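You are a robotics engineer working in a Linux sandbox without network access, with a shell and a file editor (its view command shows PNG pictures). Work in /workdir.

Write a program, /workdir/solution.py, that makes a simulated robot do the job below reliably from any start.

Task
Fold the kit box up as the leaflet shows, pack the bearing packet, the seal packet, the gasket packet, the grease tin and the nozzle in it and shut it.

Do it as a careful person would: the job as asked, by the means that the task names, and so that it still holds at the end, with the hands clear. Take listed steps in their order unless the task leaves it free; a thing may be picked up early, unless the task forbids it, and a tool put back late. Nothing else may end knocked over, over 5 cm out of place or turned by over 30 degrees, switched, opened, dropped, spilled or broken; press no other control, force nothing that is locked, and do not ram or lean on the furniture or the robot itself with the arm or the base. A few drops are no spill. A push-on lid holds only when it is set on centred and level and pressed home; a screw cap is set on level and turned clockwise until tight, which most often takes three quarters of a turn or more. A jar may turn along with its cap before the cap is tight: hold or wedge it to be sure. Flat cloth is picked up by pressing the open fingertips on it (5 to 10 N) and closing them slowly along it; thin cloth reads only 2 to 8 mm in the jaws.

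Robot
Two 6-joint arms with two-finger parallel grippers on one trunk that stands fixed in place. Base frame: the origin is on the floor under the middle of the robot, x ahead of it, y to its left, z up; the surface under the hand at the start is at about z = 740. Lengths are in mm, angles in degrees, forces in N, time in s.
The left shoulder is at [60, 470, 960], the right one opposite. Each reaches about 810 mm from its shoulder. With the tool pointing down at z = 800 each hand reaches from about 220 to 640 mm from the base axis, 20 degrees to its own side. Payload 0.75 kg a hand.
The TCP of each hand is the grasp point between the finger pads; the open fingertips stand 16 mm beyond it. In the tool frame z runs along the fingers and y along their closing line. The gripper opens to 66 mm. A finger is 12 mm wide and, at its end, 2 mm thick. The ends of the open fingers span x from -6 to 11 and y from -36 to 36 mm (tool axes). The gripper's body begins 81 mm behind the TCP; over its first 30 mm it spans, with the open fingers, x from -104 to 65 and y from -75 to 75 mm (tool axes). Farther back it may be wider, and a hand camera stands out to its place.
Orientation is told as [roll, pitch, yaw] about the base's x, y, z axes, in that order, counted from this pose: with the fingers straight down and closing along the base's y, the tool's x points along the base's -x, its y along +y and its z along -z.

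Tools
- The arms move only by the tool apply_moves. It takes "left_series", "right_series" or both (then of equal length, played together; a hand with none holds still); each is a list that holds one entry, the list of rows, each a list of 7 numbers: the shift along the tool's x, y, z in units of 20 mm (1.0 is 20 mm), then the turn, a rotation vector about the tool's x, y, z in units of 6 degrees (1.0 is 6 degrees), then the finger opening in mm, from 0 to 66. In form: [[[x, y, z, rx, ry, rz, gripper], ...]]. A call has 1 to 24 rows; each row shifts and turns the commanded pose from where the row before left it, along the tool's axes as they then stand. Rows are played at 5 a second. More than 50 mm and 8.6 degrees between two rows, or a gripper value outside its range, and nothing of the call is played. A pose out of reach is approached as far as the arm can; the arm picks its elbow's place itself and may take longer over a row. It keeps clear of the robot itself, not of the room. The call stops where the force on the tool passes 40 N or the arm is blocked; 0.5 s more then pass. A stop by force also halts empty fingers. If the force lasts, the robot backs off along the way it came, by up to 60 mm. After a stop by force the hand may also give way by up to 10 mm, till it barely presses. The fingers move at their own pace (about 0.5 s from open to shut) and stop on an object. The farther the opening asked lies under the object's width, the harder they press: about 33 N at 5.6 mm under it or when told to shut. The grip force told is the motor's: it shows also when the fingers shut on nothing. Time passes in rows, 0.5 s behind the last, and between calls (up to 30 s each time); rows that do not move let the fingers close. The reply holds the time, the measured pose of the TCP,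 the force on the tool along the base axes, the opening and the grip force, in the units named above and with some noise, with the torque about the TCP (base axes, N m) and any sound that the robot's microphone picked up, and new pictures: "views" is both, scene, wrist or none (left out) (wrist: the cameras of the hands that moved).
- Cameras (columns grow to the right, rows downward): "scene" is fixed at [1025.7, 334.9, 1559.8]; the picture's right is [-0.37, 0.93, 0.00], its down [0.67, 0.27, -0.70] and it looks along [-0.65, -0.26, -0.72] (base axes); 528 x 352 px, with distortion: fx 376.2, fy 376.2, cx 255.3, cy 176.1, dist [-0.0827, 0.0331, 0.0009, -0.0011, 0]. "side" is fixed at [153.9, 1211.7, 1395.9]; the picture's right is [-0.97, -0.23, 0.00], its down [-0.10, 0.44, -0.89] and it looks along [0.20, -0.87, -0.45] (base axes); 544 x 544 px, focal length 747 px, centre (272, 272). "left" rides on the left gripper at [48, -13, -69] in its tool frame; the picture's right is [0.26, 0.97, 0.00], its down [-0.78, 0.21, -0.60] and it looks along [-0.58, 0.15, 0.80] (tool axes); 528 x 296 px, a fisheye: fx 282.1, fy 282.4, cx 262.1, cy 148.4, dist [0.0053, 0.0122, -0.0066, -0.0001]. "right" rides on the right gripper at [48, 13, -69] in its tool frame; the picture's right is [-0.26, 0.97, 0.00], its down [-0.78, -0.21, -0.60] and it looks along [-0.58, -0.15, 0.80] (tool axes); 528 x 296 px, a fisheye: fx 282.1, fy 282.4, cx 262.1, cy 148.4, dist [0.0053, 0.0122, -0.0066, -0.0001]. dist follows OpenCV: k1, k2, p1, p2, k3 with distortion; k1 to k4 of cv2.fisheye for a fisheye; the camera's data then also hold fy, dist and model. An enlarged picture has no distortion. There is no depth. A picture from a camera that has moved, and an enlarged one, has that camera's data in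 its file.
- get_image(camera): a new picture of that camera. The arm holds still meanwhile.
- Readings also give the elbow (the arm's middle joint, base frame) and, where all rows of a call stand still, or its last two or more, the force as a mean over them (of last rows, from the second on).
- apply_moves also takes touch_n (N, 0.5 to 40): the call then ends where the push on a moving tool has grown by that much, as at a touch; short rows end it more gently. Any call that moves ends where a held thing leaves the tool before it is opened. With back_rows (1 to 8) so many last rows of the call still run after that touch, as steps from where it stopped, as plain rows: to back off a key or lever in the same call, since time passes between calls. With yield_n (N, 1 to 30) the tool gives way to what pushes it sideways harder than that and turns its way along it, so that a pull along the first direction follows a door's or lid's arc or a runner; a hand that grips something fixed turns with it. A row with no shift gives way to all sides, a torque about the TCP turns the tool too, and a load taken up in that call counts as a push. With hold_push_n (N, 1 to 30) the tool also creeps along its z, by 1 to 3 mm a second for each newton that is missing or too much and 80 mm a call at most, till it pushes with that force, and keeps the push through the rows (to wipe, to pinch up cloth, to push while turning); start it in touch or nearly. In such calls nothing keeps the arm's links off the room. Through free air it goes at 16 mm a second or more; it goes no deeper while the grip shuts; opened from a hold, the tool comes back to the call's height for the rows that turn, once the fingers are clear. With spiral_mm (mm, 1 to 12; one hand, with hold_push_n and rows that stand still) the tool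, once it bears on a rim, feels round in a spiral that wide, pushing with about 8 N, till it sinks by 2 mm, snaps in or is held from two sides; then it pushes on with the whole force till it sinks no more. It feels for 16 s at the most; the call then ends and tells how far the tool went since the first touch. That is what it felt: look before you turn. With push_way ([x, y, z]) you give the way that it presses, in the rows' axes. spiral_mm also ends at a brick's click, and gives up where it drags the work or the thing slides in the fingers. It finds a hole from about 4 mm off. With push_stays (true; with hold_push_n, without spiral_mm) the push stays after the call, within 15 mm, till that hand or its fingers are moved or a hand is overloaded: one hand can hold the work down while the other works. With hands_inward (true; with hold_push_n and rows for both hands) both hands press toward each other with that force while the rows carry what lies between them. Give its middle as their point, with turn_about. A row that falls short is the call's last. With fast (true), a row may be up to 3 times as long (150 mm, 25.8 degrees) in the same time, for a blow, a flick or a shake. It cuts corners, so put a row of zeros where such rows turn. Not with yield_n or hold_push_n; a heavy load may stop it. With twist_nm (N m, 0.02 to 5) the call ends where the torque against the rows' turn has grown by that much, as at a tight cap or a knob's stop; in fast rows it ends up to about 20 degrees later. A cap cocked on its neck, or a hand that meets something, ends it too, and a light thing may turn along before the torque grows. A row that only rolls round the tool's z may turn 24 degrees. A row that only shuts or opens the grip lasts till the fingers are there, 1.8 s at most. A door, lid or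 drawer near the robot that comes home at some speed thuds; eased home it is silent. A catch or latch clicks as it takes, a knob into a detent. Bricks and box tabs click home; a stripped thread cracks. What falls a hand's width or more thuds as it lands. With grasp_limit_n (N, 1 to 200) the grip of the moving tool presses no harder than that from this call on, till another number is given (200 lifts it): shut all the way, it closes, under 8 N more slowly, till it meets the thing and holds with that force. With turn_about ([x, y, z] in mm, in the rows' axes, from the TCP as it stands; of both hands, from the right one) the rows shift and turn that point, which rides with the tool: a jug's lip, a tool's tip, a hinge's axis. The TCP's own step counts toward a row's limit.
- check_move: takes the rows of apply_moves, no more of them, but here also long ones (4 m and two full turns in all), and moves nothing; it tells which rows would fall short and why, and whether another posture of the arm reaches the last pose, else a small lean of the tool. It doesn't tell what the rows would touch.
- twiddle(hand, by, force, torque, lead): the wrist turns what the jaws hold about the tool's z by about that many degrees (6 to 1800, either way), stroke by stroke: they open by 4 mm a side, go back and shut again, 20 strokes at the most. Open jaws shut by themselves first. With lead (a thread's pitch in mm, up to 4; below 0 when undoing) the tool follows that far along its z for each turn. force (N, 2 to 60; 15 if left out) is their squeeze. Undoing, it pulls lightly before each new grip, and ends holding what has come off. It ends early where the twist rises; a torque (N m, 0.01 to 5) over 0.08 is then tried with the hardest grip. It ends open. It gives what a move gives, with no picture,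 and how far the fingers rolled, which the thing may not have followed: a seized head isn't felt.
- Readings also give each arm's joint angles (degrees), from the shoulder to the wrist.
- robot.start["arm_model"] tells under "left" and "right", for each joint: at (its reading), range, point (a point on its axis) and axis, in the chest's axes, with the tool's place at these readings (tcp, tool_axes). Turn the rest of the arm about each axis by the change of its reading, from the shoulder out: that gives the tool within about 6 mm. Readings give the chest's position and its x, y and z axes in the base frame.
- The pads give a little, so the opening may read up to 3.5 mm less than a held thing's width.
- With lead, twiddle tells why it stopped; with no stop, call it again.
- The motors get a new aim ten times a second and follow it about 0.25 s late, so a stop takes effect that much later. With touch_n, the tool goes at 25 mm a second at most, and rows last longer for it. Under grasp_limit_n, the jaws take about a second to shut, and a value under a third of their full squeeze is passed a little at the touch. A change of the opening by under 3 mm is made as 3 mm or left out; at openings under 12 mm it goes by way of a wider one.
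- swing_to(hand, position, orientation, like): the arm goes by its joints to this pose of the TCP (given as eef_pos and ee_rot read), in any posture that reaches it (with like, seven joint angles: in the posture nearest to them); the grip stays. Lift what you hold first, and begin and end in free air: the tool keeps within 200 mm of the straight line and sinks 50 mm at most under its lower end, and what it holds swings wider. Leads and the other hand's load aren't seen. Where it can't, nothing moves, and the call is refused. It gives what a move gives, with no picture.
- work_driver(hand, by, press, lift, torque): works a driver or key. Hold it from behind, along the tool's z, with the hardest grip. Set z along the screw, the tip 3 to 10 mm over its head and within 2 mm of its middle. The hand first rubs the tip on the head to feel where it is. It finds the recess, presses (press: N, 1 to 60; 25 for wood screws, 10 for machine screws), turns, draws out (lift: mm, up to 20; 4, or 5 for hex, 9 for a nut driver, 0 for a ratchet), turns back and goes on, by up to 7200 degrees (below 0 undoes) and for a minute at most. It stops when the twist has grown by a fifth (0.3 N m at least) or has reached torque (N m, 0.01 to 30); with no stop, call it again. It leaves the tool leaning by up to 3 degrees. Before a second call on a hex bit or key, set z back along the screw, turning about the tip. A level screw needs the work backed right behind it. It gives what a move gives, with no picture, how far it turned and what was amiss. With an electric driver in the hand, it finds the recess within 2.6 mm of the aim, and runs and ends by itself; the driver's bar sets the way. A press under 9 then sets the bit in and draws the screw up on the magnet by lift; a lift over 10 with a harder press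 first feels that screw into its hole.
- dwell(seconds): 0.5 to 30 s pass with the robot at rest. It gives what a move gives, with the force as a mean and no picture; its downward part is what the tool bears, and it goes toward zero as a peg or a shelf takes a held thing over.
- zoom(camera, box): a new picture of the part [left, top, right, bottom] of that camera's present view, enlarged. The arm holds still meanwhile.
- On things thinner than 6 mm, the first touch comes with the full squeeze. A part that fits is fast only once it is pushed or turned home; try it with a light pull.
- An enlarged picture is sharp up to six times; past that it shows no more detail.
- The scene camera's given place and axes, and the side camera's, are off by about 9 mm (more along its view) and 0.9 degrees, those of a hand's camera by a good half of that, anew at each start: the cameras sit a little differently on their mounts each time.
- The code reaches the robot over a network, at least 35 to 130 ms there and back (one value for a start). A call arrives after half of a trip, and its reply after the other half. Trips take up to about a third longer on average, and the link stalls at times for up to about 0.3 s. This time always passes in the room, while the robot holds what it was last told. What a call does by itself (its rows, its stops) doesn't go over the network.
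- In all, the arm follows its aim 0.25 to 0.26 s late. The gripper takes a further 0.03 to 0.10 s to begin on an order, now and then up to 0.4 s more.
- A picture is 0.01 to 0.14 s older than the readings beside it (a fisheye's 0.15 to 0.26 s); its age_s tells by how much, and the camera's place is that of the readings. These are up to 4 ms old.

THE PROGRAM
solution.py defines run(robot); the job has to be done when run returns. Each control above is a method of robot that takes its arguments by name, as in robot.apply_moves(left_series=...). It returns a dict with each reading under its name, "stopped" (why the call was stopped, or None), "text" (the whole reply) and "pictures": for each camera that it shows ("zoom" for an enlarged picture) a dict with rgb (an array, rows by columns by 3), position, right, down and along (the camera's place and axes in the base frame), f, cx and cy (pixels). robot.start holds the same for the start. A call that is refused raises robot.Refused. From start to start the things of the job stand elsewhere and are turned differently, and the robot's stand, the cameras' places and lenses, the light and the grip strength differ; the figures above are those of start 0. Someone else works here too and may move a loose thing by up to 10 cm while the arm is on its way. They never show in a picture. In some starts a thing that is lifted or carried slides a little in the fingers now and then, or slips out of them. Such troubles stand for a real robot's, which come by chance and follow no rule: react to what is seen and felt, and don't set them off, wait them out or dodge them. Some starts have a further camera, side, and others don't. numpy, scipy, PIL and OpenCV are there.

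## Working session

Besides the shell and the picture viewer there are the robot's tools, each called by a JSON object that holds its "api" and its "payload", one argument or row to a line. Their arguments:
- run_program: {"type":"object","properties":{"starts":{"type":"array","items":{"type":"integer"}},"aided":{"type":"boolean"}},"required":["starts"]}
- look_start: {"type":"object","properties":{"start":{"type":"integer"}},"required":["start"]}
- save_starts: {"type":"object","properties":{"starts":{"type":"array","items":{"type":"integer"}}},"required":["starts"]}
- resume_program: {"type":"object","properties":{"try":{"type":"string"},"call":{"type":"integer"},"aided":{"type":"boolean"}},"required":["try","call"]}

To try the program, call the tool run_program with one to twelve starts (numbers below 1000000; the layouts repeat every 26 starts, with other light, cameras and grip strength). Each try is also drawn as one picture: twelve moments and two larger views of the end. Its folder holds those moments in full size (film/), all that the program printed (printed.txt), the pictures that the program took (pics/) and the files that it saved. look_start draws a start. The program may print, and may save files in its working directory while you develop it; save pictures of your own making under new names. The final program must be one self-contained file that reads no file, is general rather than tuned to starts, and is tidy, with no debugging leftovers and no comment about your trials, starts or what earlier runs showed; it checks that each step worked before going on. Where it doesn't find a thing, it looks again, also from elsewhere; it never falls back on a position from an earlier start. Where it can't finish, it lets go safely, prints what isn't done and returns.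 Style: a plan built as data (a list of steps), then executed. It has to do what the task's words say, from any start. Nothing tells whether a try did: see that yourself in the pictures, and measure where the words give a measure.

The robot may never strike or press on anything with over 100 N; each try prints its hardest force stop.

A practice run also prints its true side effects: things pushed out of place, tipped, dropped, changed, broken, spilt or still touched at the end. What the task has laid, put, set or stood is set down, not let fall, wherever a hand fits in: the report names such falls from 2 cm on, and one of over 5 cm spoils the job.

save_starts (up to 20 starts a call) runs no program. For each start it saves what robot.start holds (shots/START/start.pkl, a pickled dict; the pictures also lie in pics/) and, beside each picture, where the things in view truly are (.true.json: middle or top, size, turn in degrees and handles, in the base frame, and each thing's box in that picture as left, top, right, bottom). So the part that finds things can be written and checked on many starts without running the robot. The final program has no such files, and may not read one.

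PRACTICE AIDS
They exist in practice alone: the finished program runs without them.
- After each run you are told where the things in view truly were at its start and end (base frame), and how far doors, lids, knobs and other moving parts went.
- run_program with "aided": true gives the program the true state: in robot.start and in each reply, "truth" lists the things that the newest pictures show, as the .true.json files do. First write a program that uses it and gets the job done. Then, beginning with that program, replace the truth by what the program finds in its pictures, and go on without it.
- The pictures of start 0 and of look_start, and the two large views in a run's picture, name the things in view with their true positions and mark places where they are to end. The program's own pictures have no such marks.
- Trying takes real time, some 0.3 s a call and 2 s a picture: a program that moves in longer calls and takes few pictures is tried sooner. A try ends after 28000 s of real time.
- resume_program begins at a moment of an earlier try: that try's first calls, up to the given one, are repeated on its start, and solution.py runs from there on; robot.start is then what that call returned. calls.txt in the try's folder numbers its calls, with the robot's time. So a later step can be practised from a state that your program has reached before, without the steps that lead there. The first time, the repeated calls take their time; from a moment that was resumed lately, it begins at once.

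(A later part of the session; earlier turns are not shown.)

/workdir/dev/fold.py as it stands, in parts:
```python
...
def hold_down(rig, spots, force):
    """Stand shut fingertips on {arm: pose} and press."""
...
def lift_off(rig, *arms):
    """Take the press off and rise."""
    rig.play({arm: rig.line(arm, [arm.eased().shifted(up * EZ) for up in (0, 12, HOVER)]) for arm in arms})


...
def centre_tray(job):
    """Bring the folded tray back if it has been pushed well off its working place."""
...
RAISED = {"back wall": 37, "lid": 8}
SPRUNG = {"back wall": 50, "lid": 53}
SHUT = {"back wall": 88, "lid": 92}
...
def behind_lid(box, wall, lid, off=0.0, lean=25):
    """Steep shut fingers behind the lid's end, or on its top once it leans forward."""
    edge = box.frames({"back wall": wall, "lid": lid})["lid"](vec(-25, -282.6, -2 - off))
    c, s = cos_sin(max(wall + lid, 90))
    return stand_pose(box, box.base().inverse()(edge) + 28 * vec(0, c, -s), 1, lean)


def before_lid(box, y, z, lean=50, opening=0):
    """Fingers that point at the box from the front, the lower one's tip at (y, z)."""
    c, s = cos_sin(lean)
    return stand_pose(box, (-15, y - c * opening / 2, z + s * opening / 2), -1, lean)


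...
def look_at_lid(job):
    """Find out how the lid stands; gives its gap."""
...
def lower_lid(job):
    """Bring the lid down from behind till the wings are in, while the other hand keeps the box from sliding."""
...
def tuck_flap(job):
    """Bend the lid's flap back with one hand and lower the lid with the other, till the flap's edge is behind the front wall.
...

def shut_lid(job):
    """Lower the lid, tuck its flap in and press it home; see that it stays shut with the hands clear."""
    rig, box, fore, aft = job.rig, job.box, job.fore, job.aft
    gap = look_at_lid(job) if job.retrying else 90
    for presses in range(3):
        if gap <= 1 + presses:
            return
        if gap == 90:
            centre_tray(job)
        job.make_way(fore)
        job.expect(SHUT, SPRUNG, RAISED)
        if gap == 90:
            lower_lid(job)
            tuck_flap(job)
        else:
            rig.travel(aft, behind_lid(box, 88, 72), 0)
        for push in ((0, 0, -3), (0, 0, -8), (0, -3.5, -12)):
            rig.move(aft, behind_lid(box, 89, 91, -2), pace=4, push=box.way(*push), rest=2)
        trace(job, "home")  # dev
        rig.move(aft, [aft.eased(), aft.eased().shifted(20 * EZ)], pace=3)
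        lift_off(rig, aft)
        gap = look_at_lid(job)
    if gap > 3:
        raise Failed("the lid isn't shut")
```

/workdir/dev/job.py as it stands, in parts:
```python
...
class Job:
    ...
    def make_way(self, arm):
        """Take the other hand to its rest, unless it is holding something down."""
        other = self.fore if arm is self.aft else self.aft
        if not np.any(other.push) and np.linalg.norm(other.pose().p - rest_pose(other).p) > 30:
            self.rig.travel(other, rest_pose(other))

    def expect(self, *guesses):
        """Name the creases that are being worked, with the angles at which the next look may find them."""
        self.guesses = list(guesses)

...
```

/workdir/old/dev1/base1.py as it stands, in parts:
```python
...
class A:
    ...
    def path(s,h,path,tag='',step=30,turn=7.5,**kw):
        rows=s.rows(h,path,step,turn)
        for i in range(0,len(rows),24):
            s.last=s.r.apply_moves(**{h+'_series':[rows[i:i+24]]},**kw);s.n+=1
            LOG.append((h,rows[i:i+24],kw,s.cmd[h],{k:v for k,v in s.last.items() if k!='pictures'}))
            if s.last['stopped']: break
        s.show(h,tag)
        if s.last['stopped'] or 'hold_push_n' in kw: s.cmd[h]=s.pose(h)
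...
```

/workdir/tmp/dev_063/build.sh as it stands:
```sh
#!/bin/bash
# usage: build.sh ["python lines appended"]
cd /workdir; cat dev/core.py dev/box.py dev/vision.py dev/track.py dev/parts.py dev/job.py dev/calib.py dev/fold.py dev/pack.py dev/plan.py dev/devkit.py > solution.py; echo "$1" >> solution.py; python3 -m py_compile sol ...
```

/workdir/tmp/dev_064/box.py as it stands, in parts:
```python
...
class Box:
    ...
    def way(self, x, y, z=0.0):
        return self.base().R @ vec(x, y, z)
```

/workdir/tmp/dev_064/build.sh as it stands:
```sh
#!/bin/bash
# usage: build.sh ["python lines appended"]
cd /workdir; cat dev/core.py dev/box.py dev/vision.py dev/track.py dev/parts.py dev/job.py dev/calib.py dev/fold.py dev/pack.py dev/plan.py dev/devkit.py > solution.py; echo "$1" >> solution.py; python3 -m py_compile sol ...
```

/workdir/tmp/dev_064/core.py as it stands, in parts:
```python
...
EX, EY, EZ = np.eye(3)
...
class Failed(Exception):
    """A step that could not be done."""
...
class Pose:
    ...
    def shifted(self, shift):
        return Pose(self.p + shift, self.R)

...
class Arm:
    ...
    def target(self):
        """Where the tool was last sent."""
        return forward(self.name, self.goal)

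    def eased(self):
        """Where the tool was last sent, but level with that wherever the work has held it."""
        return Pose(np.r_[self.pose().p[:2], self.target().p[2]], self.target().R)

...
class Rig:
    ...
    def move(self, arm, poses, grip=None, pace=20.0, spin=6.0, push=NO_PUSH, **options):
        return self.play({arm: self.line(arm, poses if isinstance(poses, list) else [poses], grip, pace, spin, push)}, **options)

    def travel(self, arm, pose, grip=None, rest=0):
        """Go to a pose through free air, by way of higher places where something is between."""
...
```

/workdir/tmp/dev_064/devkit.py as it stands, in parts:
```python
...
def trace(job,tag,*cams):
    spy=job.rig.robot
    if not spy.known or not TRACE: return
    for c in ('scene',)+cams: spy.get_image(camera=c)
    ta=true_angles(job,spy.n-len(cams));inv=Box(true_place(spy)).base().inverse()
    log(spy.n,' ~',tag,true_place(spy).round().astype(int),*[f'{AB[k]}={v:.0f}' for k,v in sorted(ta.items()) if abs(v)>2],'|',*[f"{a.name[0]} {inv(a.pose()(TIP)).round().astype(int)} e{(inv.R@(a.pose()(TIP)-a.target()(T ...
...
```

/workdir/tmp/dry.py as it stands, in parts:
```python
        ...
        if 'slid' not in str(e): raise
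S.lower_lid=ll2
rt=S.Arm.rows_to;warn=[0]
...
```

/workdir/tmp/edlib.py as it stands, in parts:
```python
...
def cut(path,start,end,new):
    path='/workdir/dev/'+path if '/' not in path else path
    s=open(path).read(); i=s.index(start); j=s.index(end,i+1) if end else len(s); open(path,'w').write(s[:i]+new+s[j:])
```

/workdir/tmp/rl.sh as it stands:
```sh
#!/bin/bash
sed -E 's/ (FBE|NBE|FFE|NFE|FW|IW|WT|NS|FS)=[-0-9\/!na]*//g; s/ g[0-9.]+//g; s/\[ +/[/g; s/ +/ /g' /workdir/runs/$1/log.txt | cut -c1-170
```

```bash
cd /workdir; grep "~" runs/066_start3/log.txt | sed -E 's/ (FBE|NBE|Fw|Nw)=[-0-9\/!na]*//g; s/\|.*//' ; grep "look" runs/066_start3/log.txt; python3 - <<'E'
import cv2,numpy as np,glob
fs=sorted(glob.glob('runs/066_start3/pics/*_left.png'));print(fs)
ims=[cv2.resize(cv2.imread(f),None,fx=1.3,fy=1.3,interpolation=cv2.INTER_CUBIC) for f in fs[-2:]]
cv2.imwrite('tmp/o.png',np.hstack(ims))
E
```

```text
970  ~ half [400   2  -4] FS=89 FW=91 IW=94 LID=55 FL=60 NS=89 WT=85 
979  ~ lowered [400   2  -4] BW=90 FW=89 IW=94 LID=70 FL=60 NS=89 WT=85 
981  ~ touched [400   2  -4] FW=89 IW=94 LID=76 FL=85 NS=89 WT=85 
983  ~ landed [400   1  -4] FW=90 IW=94 LID=78 FL=88 NS=89 WT=85 
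985  ~ tucked [401   2  -4] FW=89 IW=98 LID=76 FL=108 NS=89 WT=81 
987  ~ entered [401   2  -4] FS=89 FW=90 IW=98 LID=83 FL=91 NS=89 WT=81 
990  ~ left [401   2  -4] FS=89 FW=89 IW=98 LID=83 FL=91 NS=89 WT=81 
994  ~ home [401   1  -4] FS=90 FW=90 IW=98 LID=95 FL=85 NS=90 WT=81 
1002 look l [401  -1  -3] e [0.9 0.5 0.5] 0.89  WT=87/81! IW=92/98! BW=85/88 LID=94/95 FL=71/85!
['runs/066_start3/pics/1069_left.png', 'runs/066_start3/pics/1072_left.png']
```

View /workdir/tmp/o.png

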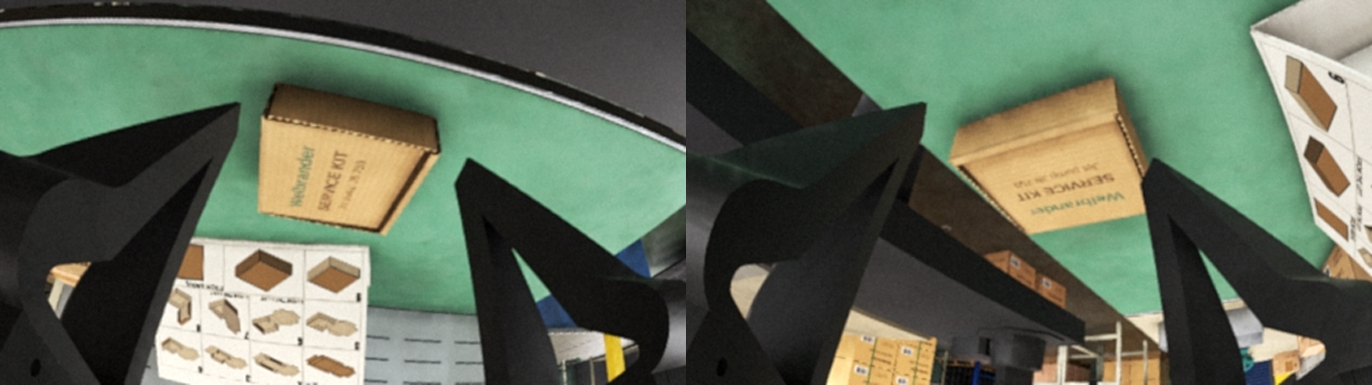

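```bash
cd /workdir; cat > tmp/ed11.py <<'E'
import sys; sys.path.insert(0,'tmp')
from edlib import *
cut('fold.py','def shut_lid',None,'''def press_lid_home(job):
    """Press the lid down and draw it back a little; then press on the front wall's top, which the flap may have lifted."""
    rig, box, fore, aft = job.rig, job.box, job.fore, job.aft
    for push in ((0, 0, -3), (0, 0, -8), (0, -3.5, -12)):
        rig.move(aft, behind_lid(box, 89, 91, -2), pace=4, push=box.way(*push), rest=2)
    trace(job, "home")  # dev
    rig.move(aft, [aft.eased(), aft.eased().shifted(20 * EZ)], pace=3)
    lift_off(rig, aft)
    job.make_way(fore)
    hold_down(rig, {fore: before_lid(box, 75, 51, 35)}, 20)
    rig.move(fore, fore.target(), push=fore.push, rest=2)
    trace(job, "wall")  # dev
    lift_off(rig, fore)


def shut_lid(job):
    """Lower the lid, tuck its flap in and press it home; see that it stays shut with the hands clear."""
    gap = look_at_lid(job) if job.retrying else 90
    for presses in range(3):
        if gap <= 1 + presses:
            return
        if gap == 90:
            centre_tray(job)
            job.make_way(job.fore)
            job.expect(SHUT, SPRUNG, RAISED)
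            lower_lid(job)
            tuck_flap(job)
        else:
            job.make_way(job.aft)
            job.rig.travel(job.aft, behind_lid(job.box, 88, 72), 0)
        press_lid_home(job)
        gap = look_at_lid(job)
    if gap > 3:
        raise Failed("the lid isn't shut")
''')
E
python3 tmp/ed11.py; dev/build.sh; sed -i 's/^S.lower_lid=ll2/S.lower_lid=ll2;S.held_up=lambda a:0/' tmp/dry.py; python3 tmp/dry.py 0 15 20 25 2>&1 | tail -8; dev/build.sh 'RESUME=("064_start3",24)'
```

```text
0 END @921 6s cpu 7 rows 7375 tops ['38/0', '66/0', '66/0', '66/2', '88/0', '93/0']
15 END @1024 14s cpu 14 rows 8149 tops ['38/0', '38/0', '45/0', '38/0', '38/0', '107/0', '68/0', '88/0', '66/0', '66/0']
20 END @961 20s cpu 21 rows 7707 tops ['38/0', '38/0', '66/0', '66/0', '66/10', '88/0', '93/0']
25 END @912 26s cpu 27 rows 7321 tops ['66/0', '38/12', '66/0', '66/4', '88/0', '93/0']
```

{"api": "resume_program", "payload": {
  "try": "064_start3",
  "call": 962,
  "aided": true
}}

```text
start 3: the program ran to its end; ended at 2203 s after 48 calls; force stops 0; side effects: none; picture: runs/067_start3/film.png
truly, at the start (base frame, mm): kit box middle [424.0, 19.0, 741.0], turned -178.0 degrees; bearing packet middle [369.0, 285.0, 754.0], turned 129.0 degrees; kit box inside top [424.0, 18.0, 743.0], turned -178.0 degrees; seal packet middle [592.0, 396.0, 753.0], turned -67.0 degrees; gasket packet middle [522.0, 373.0, 749.0], turned -116.0 degrees; grease tin middle [415.0, -393.0, 751.0], turned -133.0 degrees; nozzle middle [500.0, -419.0, 755.0], turned 162.0 degrees; kit box inner wall middle [419.0, 178.0, 741.0], turned to 0.0 degrees (shut 90.0, open 0.0); kit box wall top middle [420.0, 151.0, 741.0], turned to -0.0 degrees (shut 90.0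, open 0.0); kit box front wall middle [421.0, 125.0, 741.0], turned to -0.0 degrees (shut 90.0, open 0.0); kit box right front ear middle [311.0, 124.0, 741.0], turned to -0.0 degrees (shut 90.0, open 0.0); kit box left front ear middle [531.0, 130.0, 741.0], turned to -0.0 degrees (shut 90.0, open 0.0); kit box right back ear middle [317.0, -88.0, 741.0], turned to 0.0 degrees (shut 90.0, open 0.0); kit box right lid wing middle [330.0, -192.0, 741.0], turned to 0.0 degrees (shut 90.0, open 0.0); kit box right side middle [314.0, 16.0, 741.0], turned to 0.0 degrees (shut 90.0, open 0.0); kit box back wall middle [427.0, -86.0, 741.0], turned to -0.0 degrees (shut 90.0, open 0.0)
truly, at the end (base frame, mm): kit box middle [395.0, 17.0, 741.0], turned 177.0 degrees; bearing packet middle [344.0, -26.0, 757.0], turned -131.0 degrees; kit box inside top [395.0, 15.0, 743.0], turned 177.0 degrees; kit box wall top middle [399.0, 95.0, 789.0], turned to 81.9 degrees (shut 90.0, open 0.0); kit box front wall middle [399.0, 99.0, 765.0], turned to 89.5 degrees (shut 90.0, open 0.0); kit box inner wall middle [398.0, 92.0, 766.0], turned to 97.9 degrees (shut 90.0, open 0.0); kit box lid flap middle [398.0, 87.0, 763.0], turned to 84.0 degrees (shut 90.0, open 0.0); kit box right back ear middle [331.0, -59.0, 765.0], turned to 89.4 degrees (shut 90.0, open 0.0); kit box back wall middle [391.0, -66.0, 765.0], turned to 87.5 degrees (shut 90.0, open 0.0); kit box right side middle [308.0, 21.0, 765.0], turned to 89.7 degrees (shut 90.0, open 0.0); kit box right lid wing middle [312.0, 16.0, 767.0], turned to 87.8 degrees (shut 90.0, open 0.0); kit box lid middle [394.0, 10.0, 785.0], turned to 94.9 degrees (shut 90.0, open 0.0)
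truly, parts that move: kit box inner wall turns from 90 (shut) to 0 (open) degrees: 0 at the start, 0 to 97.9 on the way, 97.9 at the end; kit box wall top turns from 90 (shut) to 0 (open) degrees: -0 at the start, -0 to 84.9 on the way, 81.9 at the end; kit box front wall turns from 90 (shut) to 0 (open) degrees: -0 at the start, -0 to 90.6 on the way, 89.5 at the end; kit box right front ear turns from 90 (shut) to 0 (open) degrees: -0 at the start, -0 to -0 on the way, -0 at the end; kit box left front ear turns from 90 (shut) to 0 (open) degrees: -0 at the start, -0 to -0 on the way, -0 at the end; kit box right back ear turns from 90 (shut) to 0 (open) degrees: 0 at the start, 0 to 90.6 on the way, 89.4 at the end; kit box right lid wing turns from 90 (shut) to 0 (open) degrees: 0 at the start, 0 to 88.5 on the way, 87.8 at the end; kit box right side turns from 90 (shut) to 0 (open) degrees: 0 at the start, 0 to 89.7 on the way, 89.7 at the end
The box is folded, packed and shut.
```

```bash
cd /workdir; sed -E 's/ (FBE|NBE|Fw|Nw|NS|FS)=[-0-9\/!na]*//g; s/ g[0-9.]+//g; s/\[ +/[/g; s/ +/ /g' runs/067_start3/log.txt | tail -9
```

```text
982 ~ tucked [400 2 -4] FW=89 IW=94 LID=76 FL=112 WT=85 | l [-13 70 59] e[0 1 -2] w21.6 r [-24 34 92] e[-1 -1 -2] w0.0
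984 ~ entered [400 2 -4] FW=90 IW=94 LID=83 FL=92 WT=85 | l [-12 73 57] e[2 -1 -1] w10.4 r [-22 42 75] e[2 1 3] w0.0
987 ~ left [402 64 -5] BW=87 FW=89 IW=95 LID=87 FL=90 WT=84 | l [-13 62 88] e[-1 1 -2] w12.6 r [-21 -18 75] e[0 3 2] w0.0
991 ~ home [402 67 -5] BW=87 FW=89 IW=95 LID=95 FL=85 WT=84 | l [-14 62 87] e[-2 4 -4] w13.4 r [-20 -18 60] e[1 3 9] w0.0
1001 ~ wall [396 15 -4] FW=90 IW=98 LID=95 FL=83 WT=83 | l [-11 64 46] e[-2 1 -5] w0.0
1007 look l [397 16 -3] e [0.5 -0. 0.4] 0.92 BW=84/88 LID=103/95! FL=71/84!
 lid 0.88 -3.0
== 25 @1008 106s take the hands clear
END @1010 109s cpu 6
```

```bash
cd /workdir; sed -E 's/ (FBE|NBE|Fw|Nw|NS|FS)=[-0-9\/!na]*//g; s/\[ +/[/g; s/ +/ /g' runs/067_start3/log.txt | head -9; grep -n "^98[0-9]" runs/067_start3/calls.txt | head; ls runs/067_start3/film; python3 - <<'E'
import cv2,numpy as np,glob
fs=sorted(glob.glob('runs/067_start3/pics/*_scene.png'));print(fs)
ims=[cv2.resize(cv2.imread(f)[60:240,130:350],None,fx=2.2,fy=2.2,interpolation=cv2.INTER_CUBIC) for f in fs[-6:]]
cv2.imwrite('tmp/o.png',np.vstack([np.hstack(ims[:3]),np.hstack(ims[3:])]))
E
```

```text
RESUMED 064_start3 24
970 ~ half [400 2 -4] FW=91 IW=94 LID=55 FL=60 WT=85 | l [-12 76 52] e[1 -2 1] w0.0 g0.0 r [-22 19 120] e[1 -1 -2] w0.0 g25.6
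976 ~ lowered [400 2 -4] BW=90 FW=89 IW=94 LID=69 FL=60 WT=85 | l [-13 98 83] e[1 -1 -1] w22.5 g0.2 r [-25 35 94] e[-1 0 0] w0.0 g25.0
978 ~ touched [400 2 -4] FW=89 IW=94 LID=76 FL=87 WT=85 | l [-13 73 66] e[1 -1 2] w22.5 g0.4 r [-25 34 93] e[-1 -1 -1] w0.0 g26.1
980 ~ landed [400 2 -4] FW=90 IW=94 LID=77 FL=91 WT=85 | l [-13 72 63] e[1 -2 -1] w20.2 g0.1 r [-24 34 92] e[-1 -1 -2] w0.0 g26.4
982 ~ tucked [400 2 -4] FW=89 IW=94 LID=76 FL=112 WT=85 | l [-13 70 59] e[0 1 -2] w21.6 g0.1 r [-24 34 92] e[-1 -1 -2] w0.0 g26.0
984 ~ entered [400 2 -4] FW=90 IW=94 LID=83 FL=92 WT=85 | l [-12 73 57] e[2 -1 -1] w10.4 g0.1 r [-22 42 75] e[2 1 3] w0.0 g26.2
987 ~ left [402 64 -5] BW=87 FW=89 IW=95 LID=87 FL=90 WT=84 | l [-13 62 88] e[-1 1 -2] w12.6 g0.3 r [-21 -18 75] e[0 3 2] w0.0 g25.8
991 ~ home [402 67 -5] BW=87 FW=89 IW=95 LID=95 FL=85 WT=84 | l [-14 62 87] e[-2 4 -4] w13.4 g3.5 r [-20 -18 60] e[1 3 9] w0.0 g25.6
980:980 2143.1 s get_image
981:981 2145.7 s apply_moves
982:982 2145.9 s get_image
983:983 2148.3 s apply_moves
984:984 2148.4 s get_image
985:985 2150.3 s apply_moves
986:986 2151.5 s apply_moves
987:987 2151.6 s get_image
988:988 2153.9 s apply_moves
989:989 2155.3 s apply_moves
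00_2104s.png
01_2132s.png
02_2139s.png
03_2141s.png
04_2143s.png
05_2146s.png
06_2146s.png
07_2148s.png
08_2152s.png
09_2157s.png
10_2176s.png
11_2203s.png
['runs/067_start3/pics/1040_scene.png', 'runs/067_start3/pics/1046_scene.png', 'runs/067_start3/pics/1048_scene.png', 'runs/067_start3/pics/1050_scene.png', 'runs/067_start3/pics/1052_scene.png', 'runs/067_start3/pics/1054_scene.png', 'runs/067_start3/pics/1057_scene.png', 'runs/067_start3/pics/1061_scene.png', 'runs/067_start3/pics/1071_scene.png']
```

View /workdir/tmp/o.png

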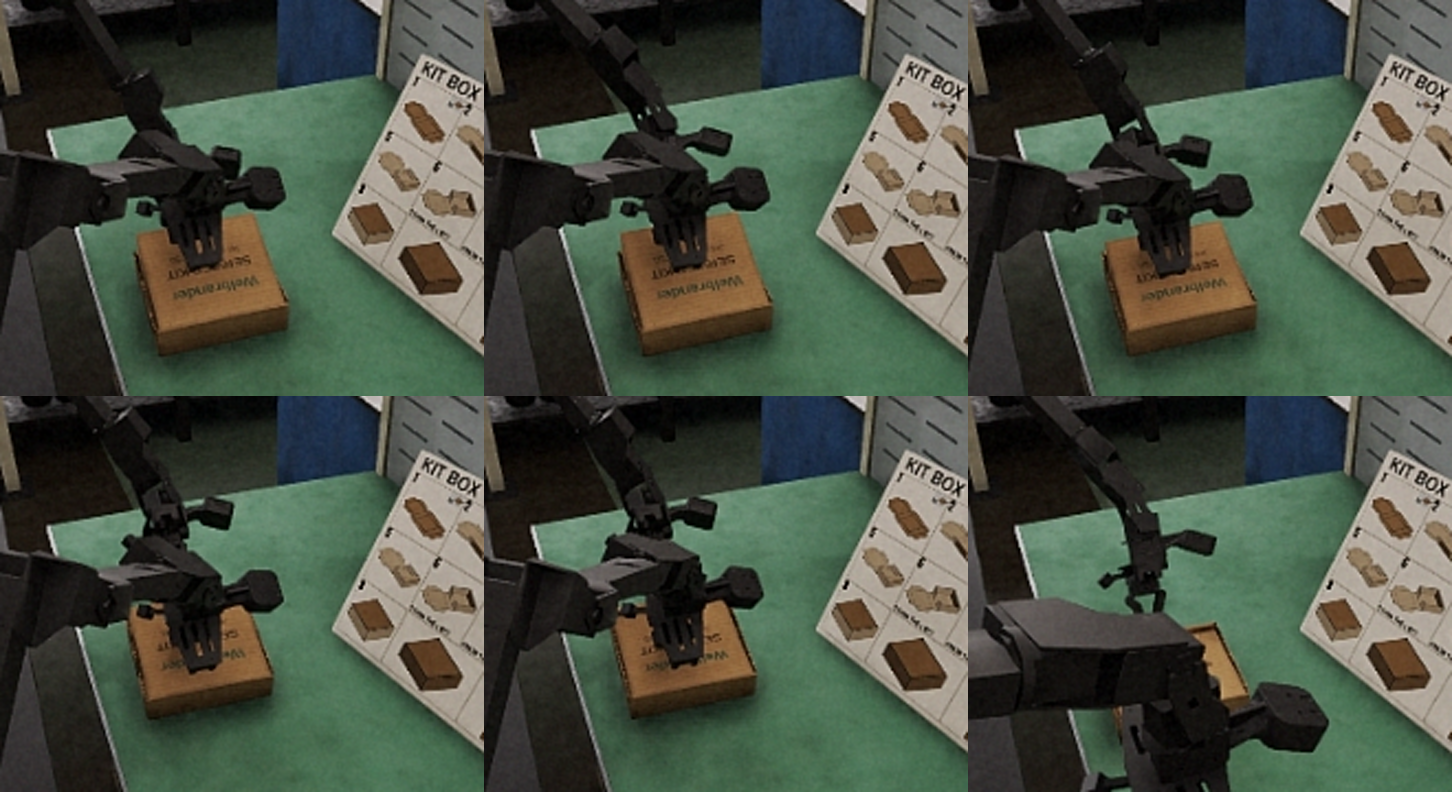

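```bash
cd /workdir; wc -l dev/*.py; cat dev/build.sh
```

```text
    68 dev/box.py
    67 dev/calib.py
   387 dev/core.py
    85 dev/devkit.py
   784 dev/fold.py
    93 dev/job.py
   280 dev/pack.py
   114 dev/parts.py
    66 dev/plan.py
   203 dev/track.py
   204 dev/vision.py
  2351 total
#!/bin/bash
# usage: build.sh ["python lines appended"]
cd /workdir; cat dev/core.py dev/box.py dev/vision.py dev/track.py dev/parts.py dev/job.py dev/calib.py dev/fold.py dev/pack.py dev/plan.py dev/devkit.py > solution.py; echo "$1" >> solution.py; python3 -m py_compile solution.py
```

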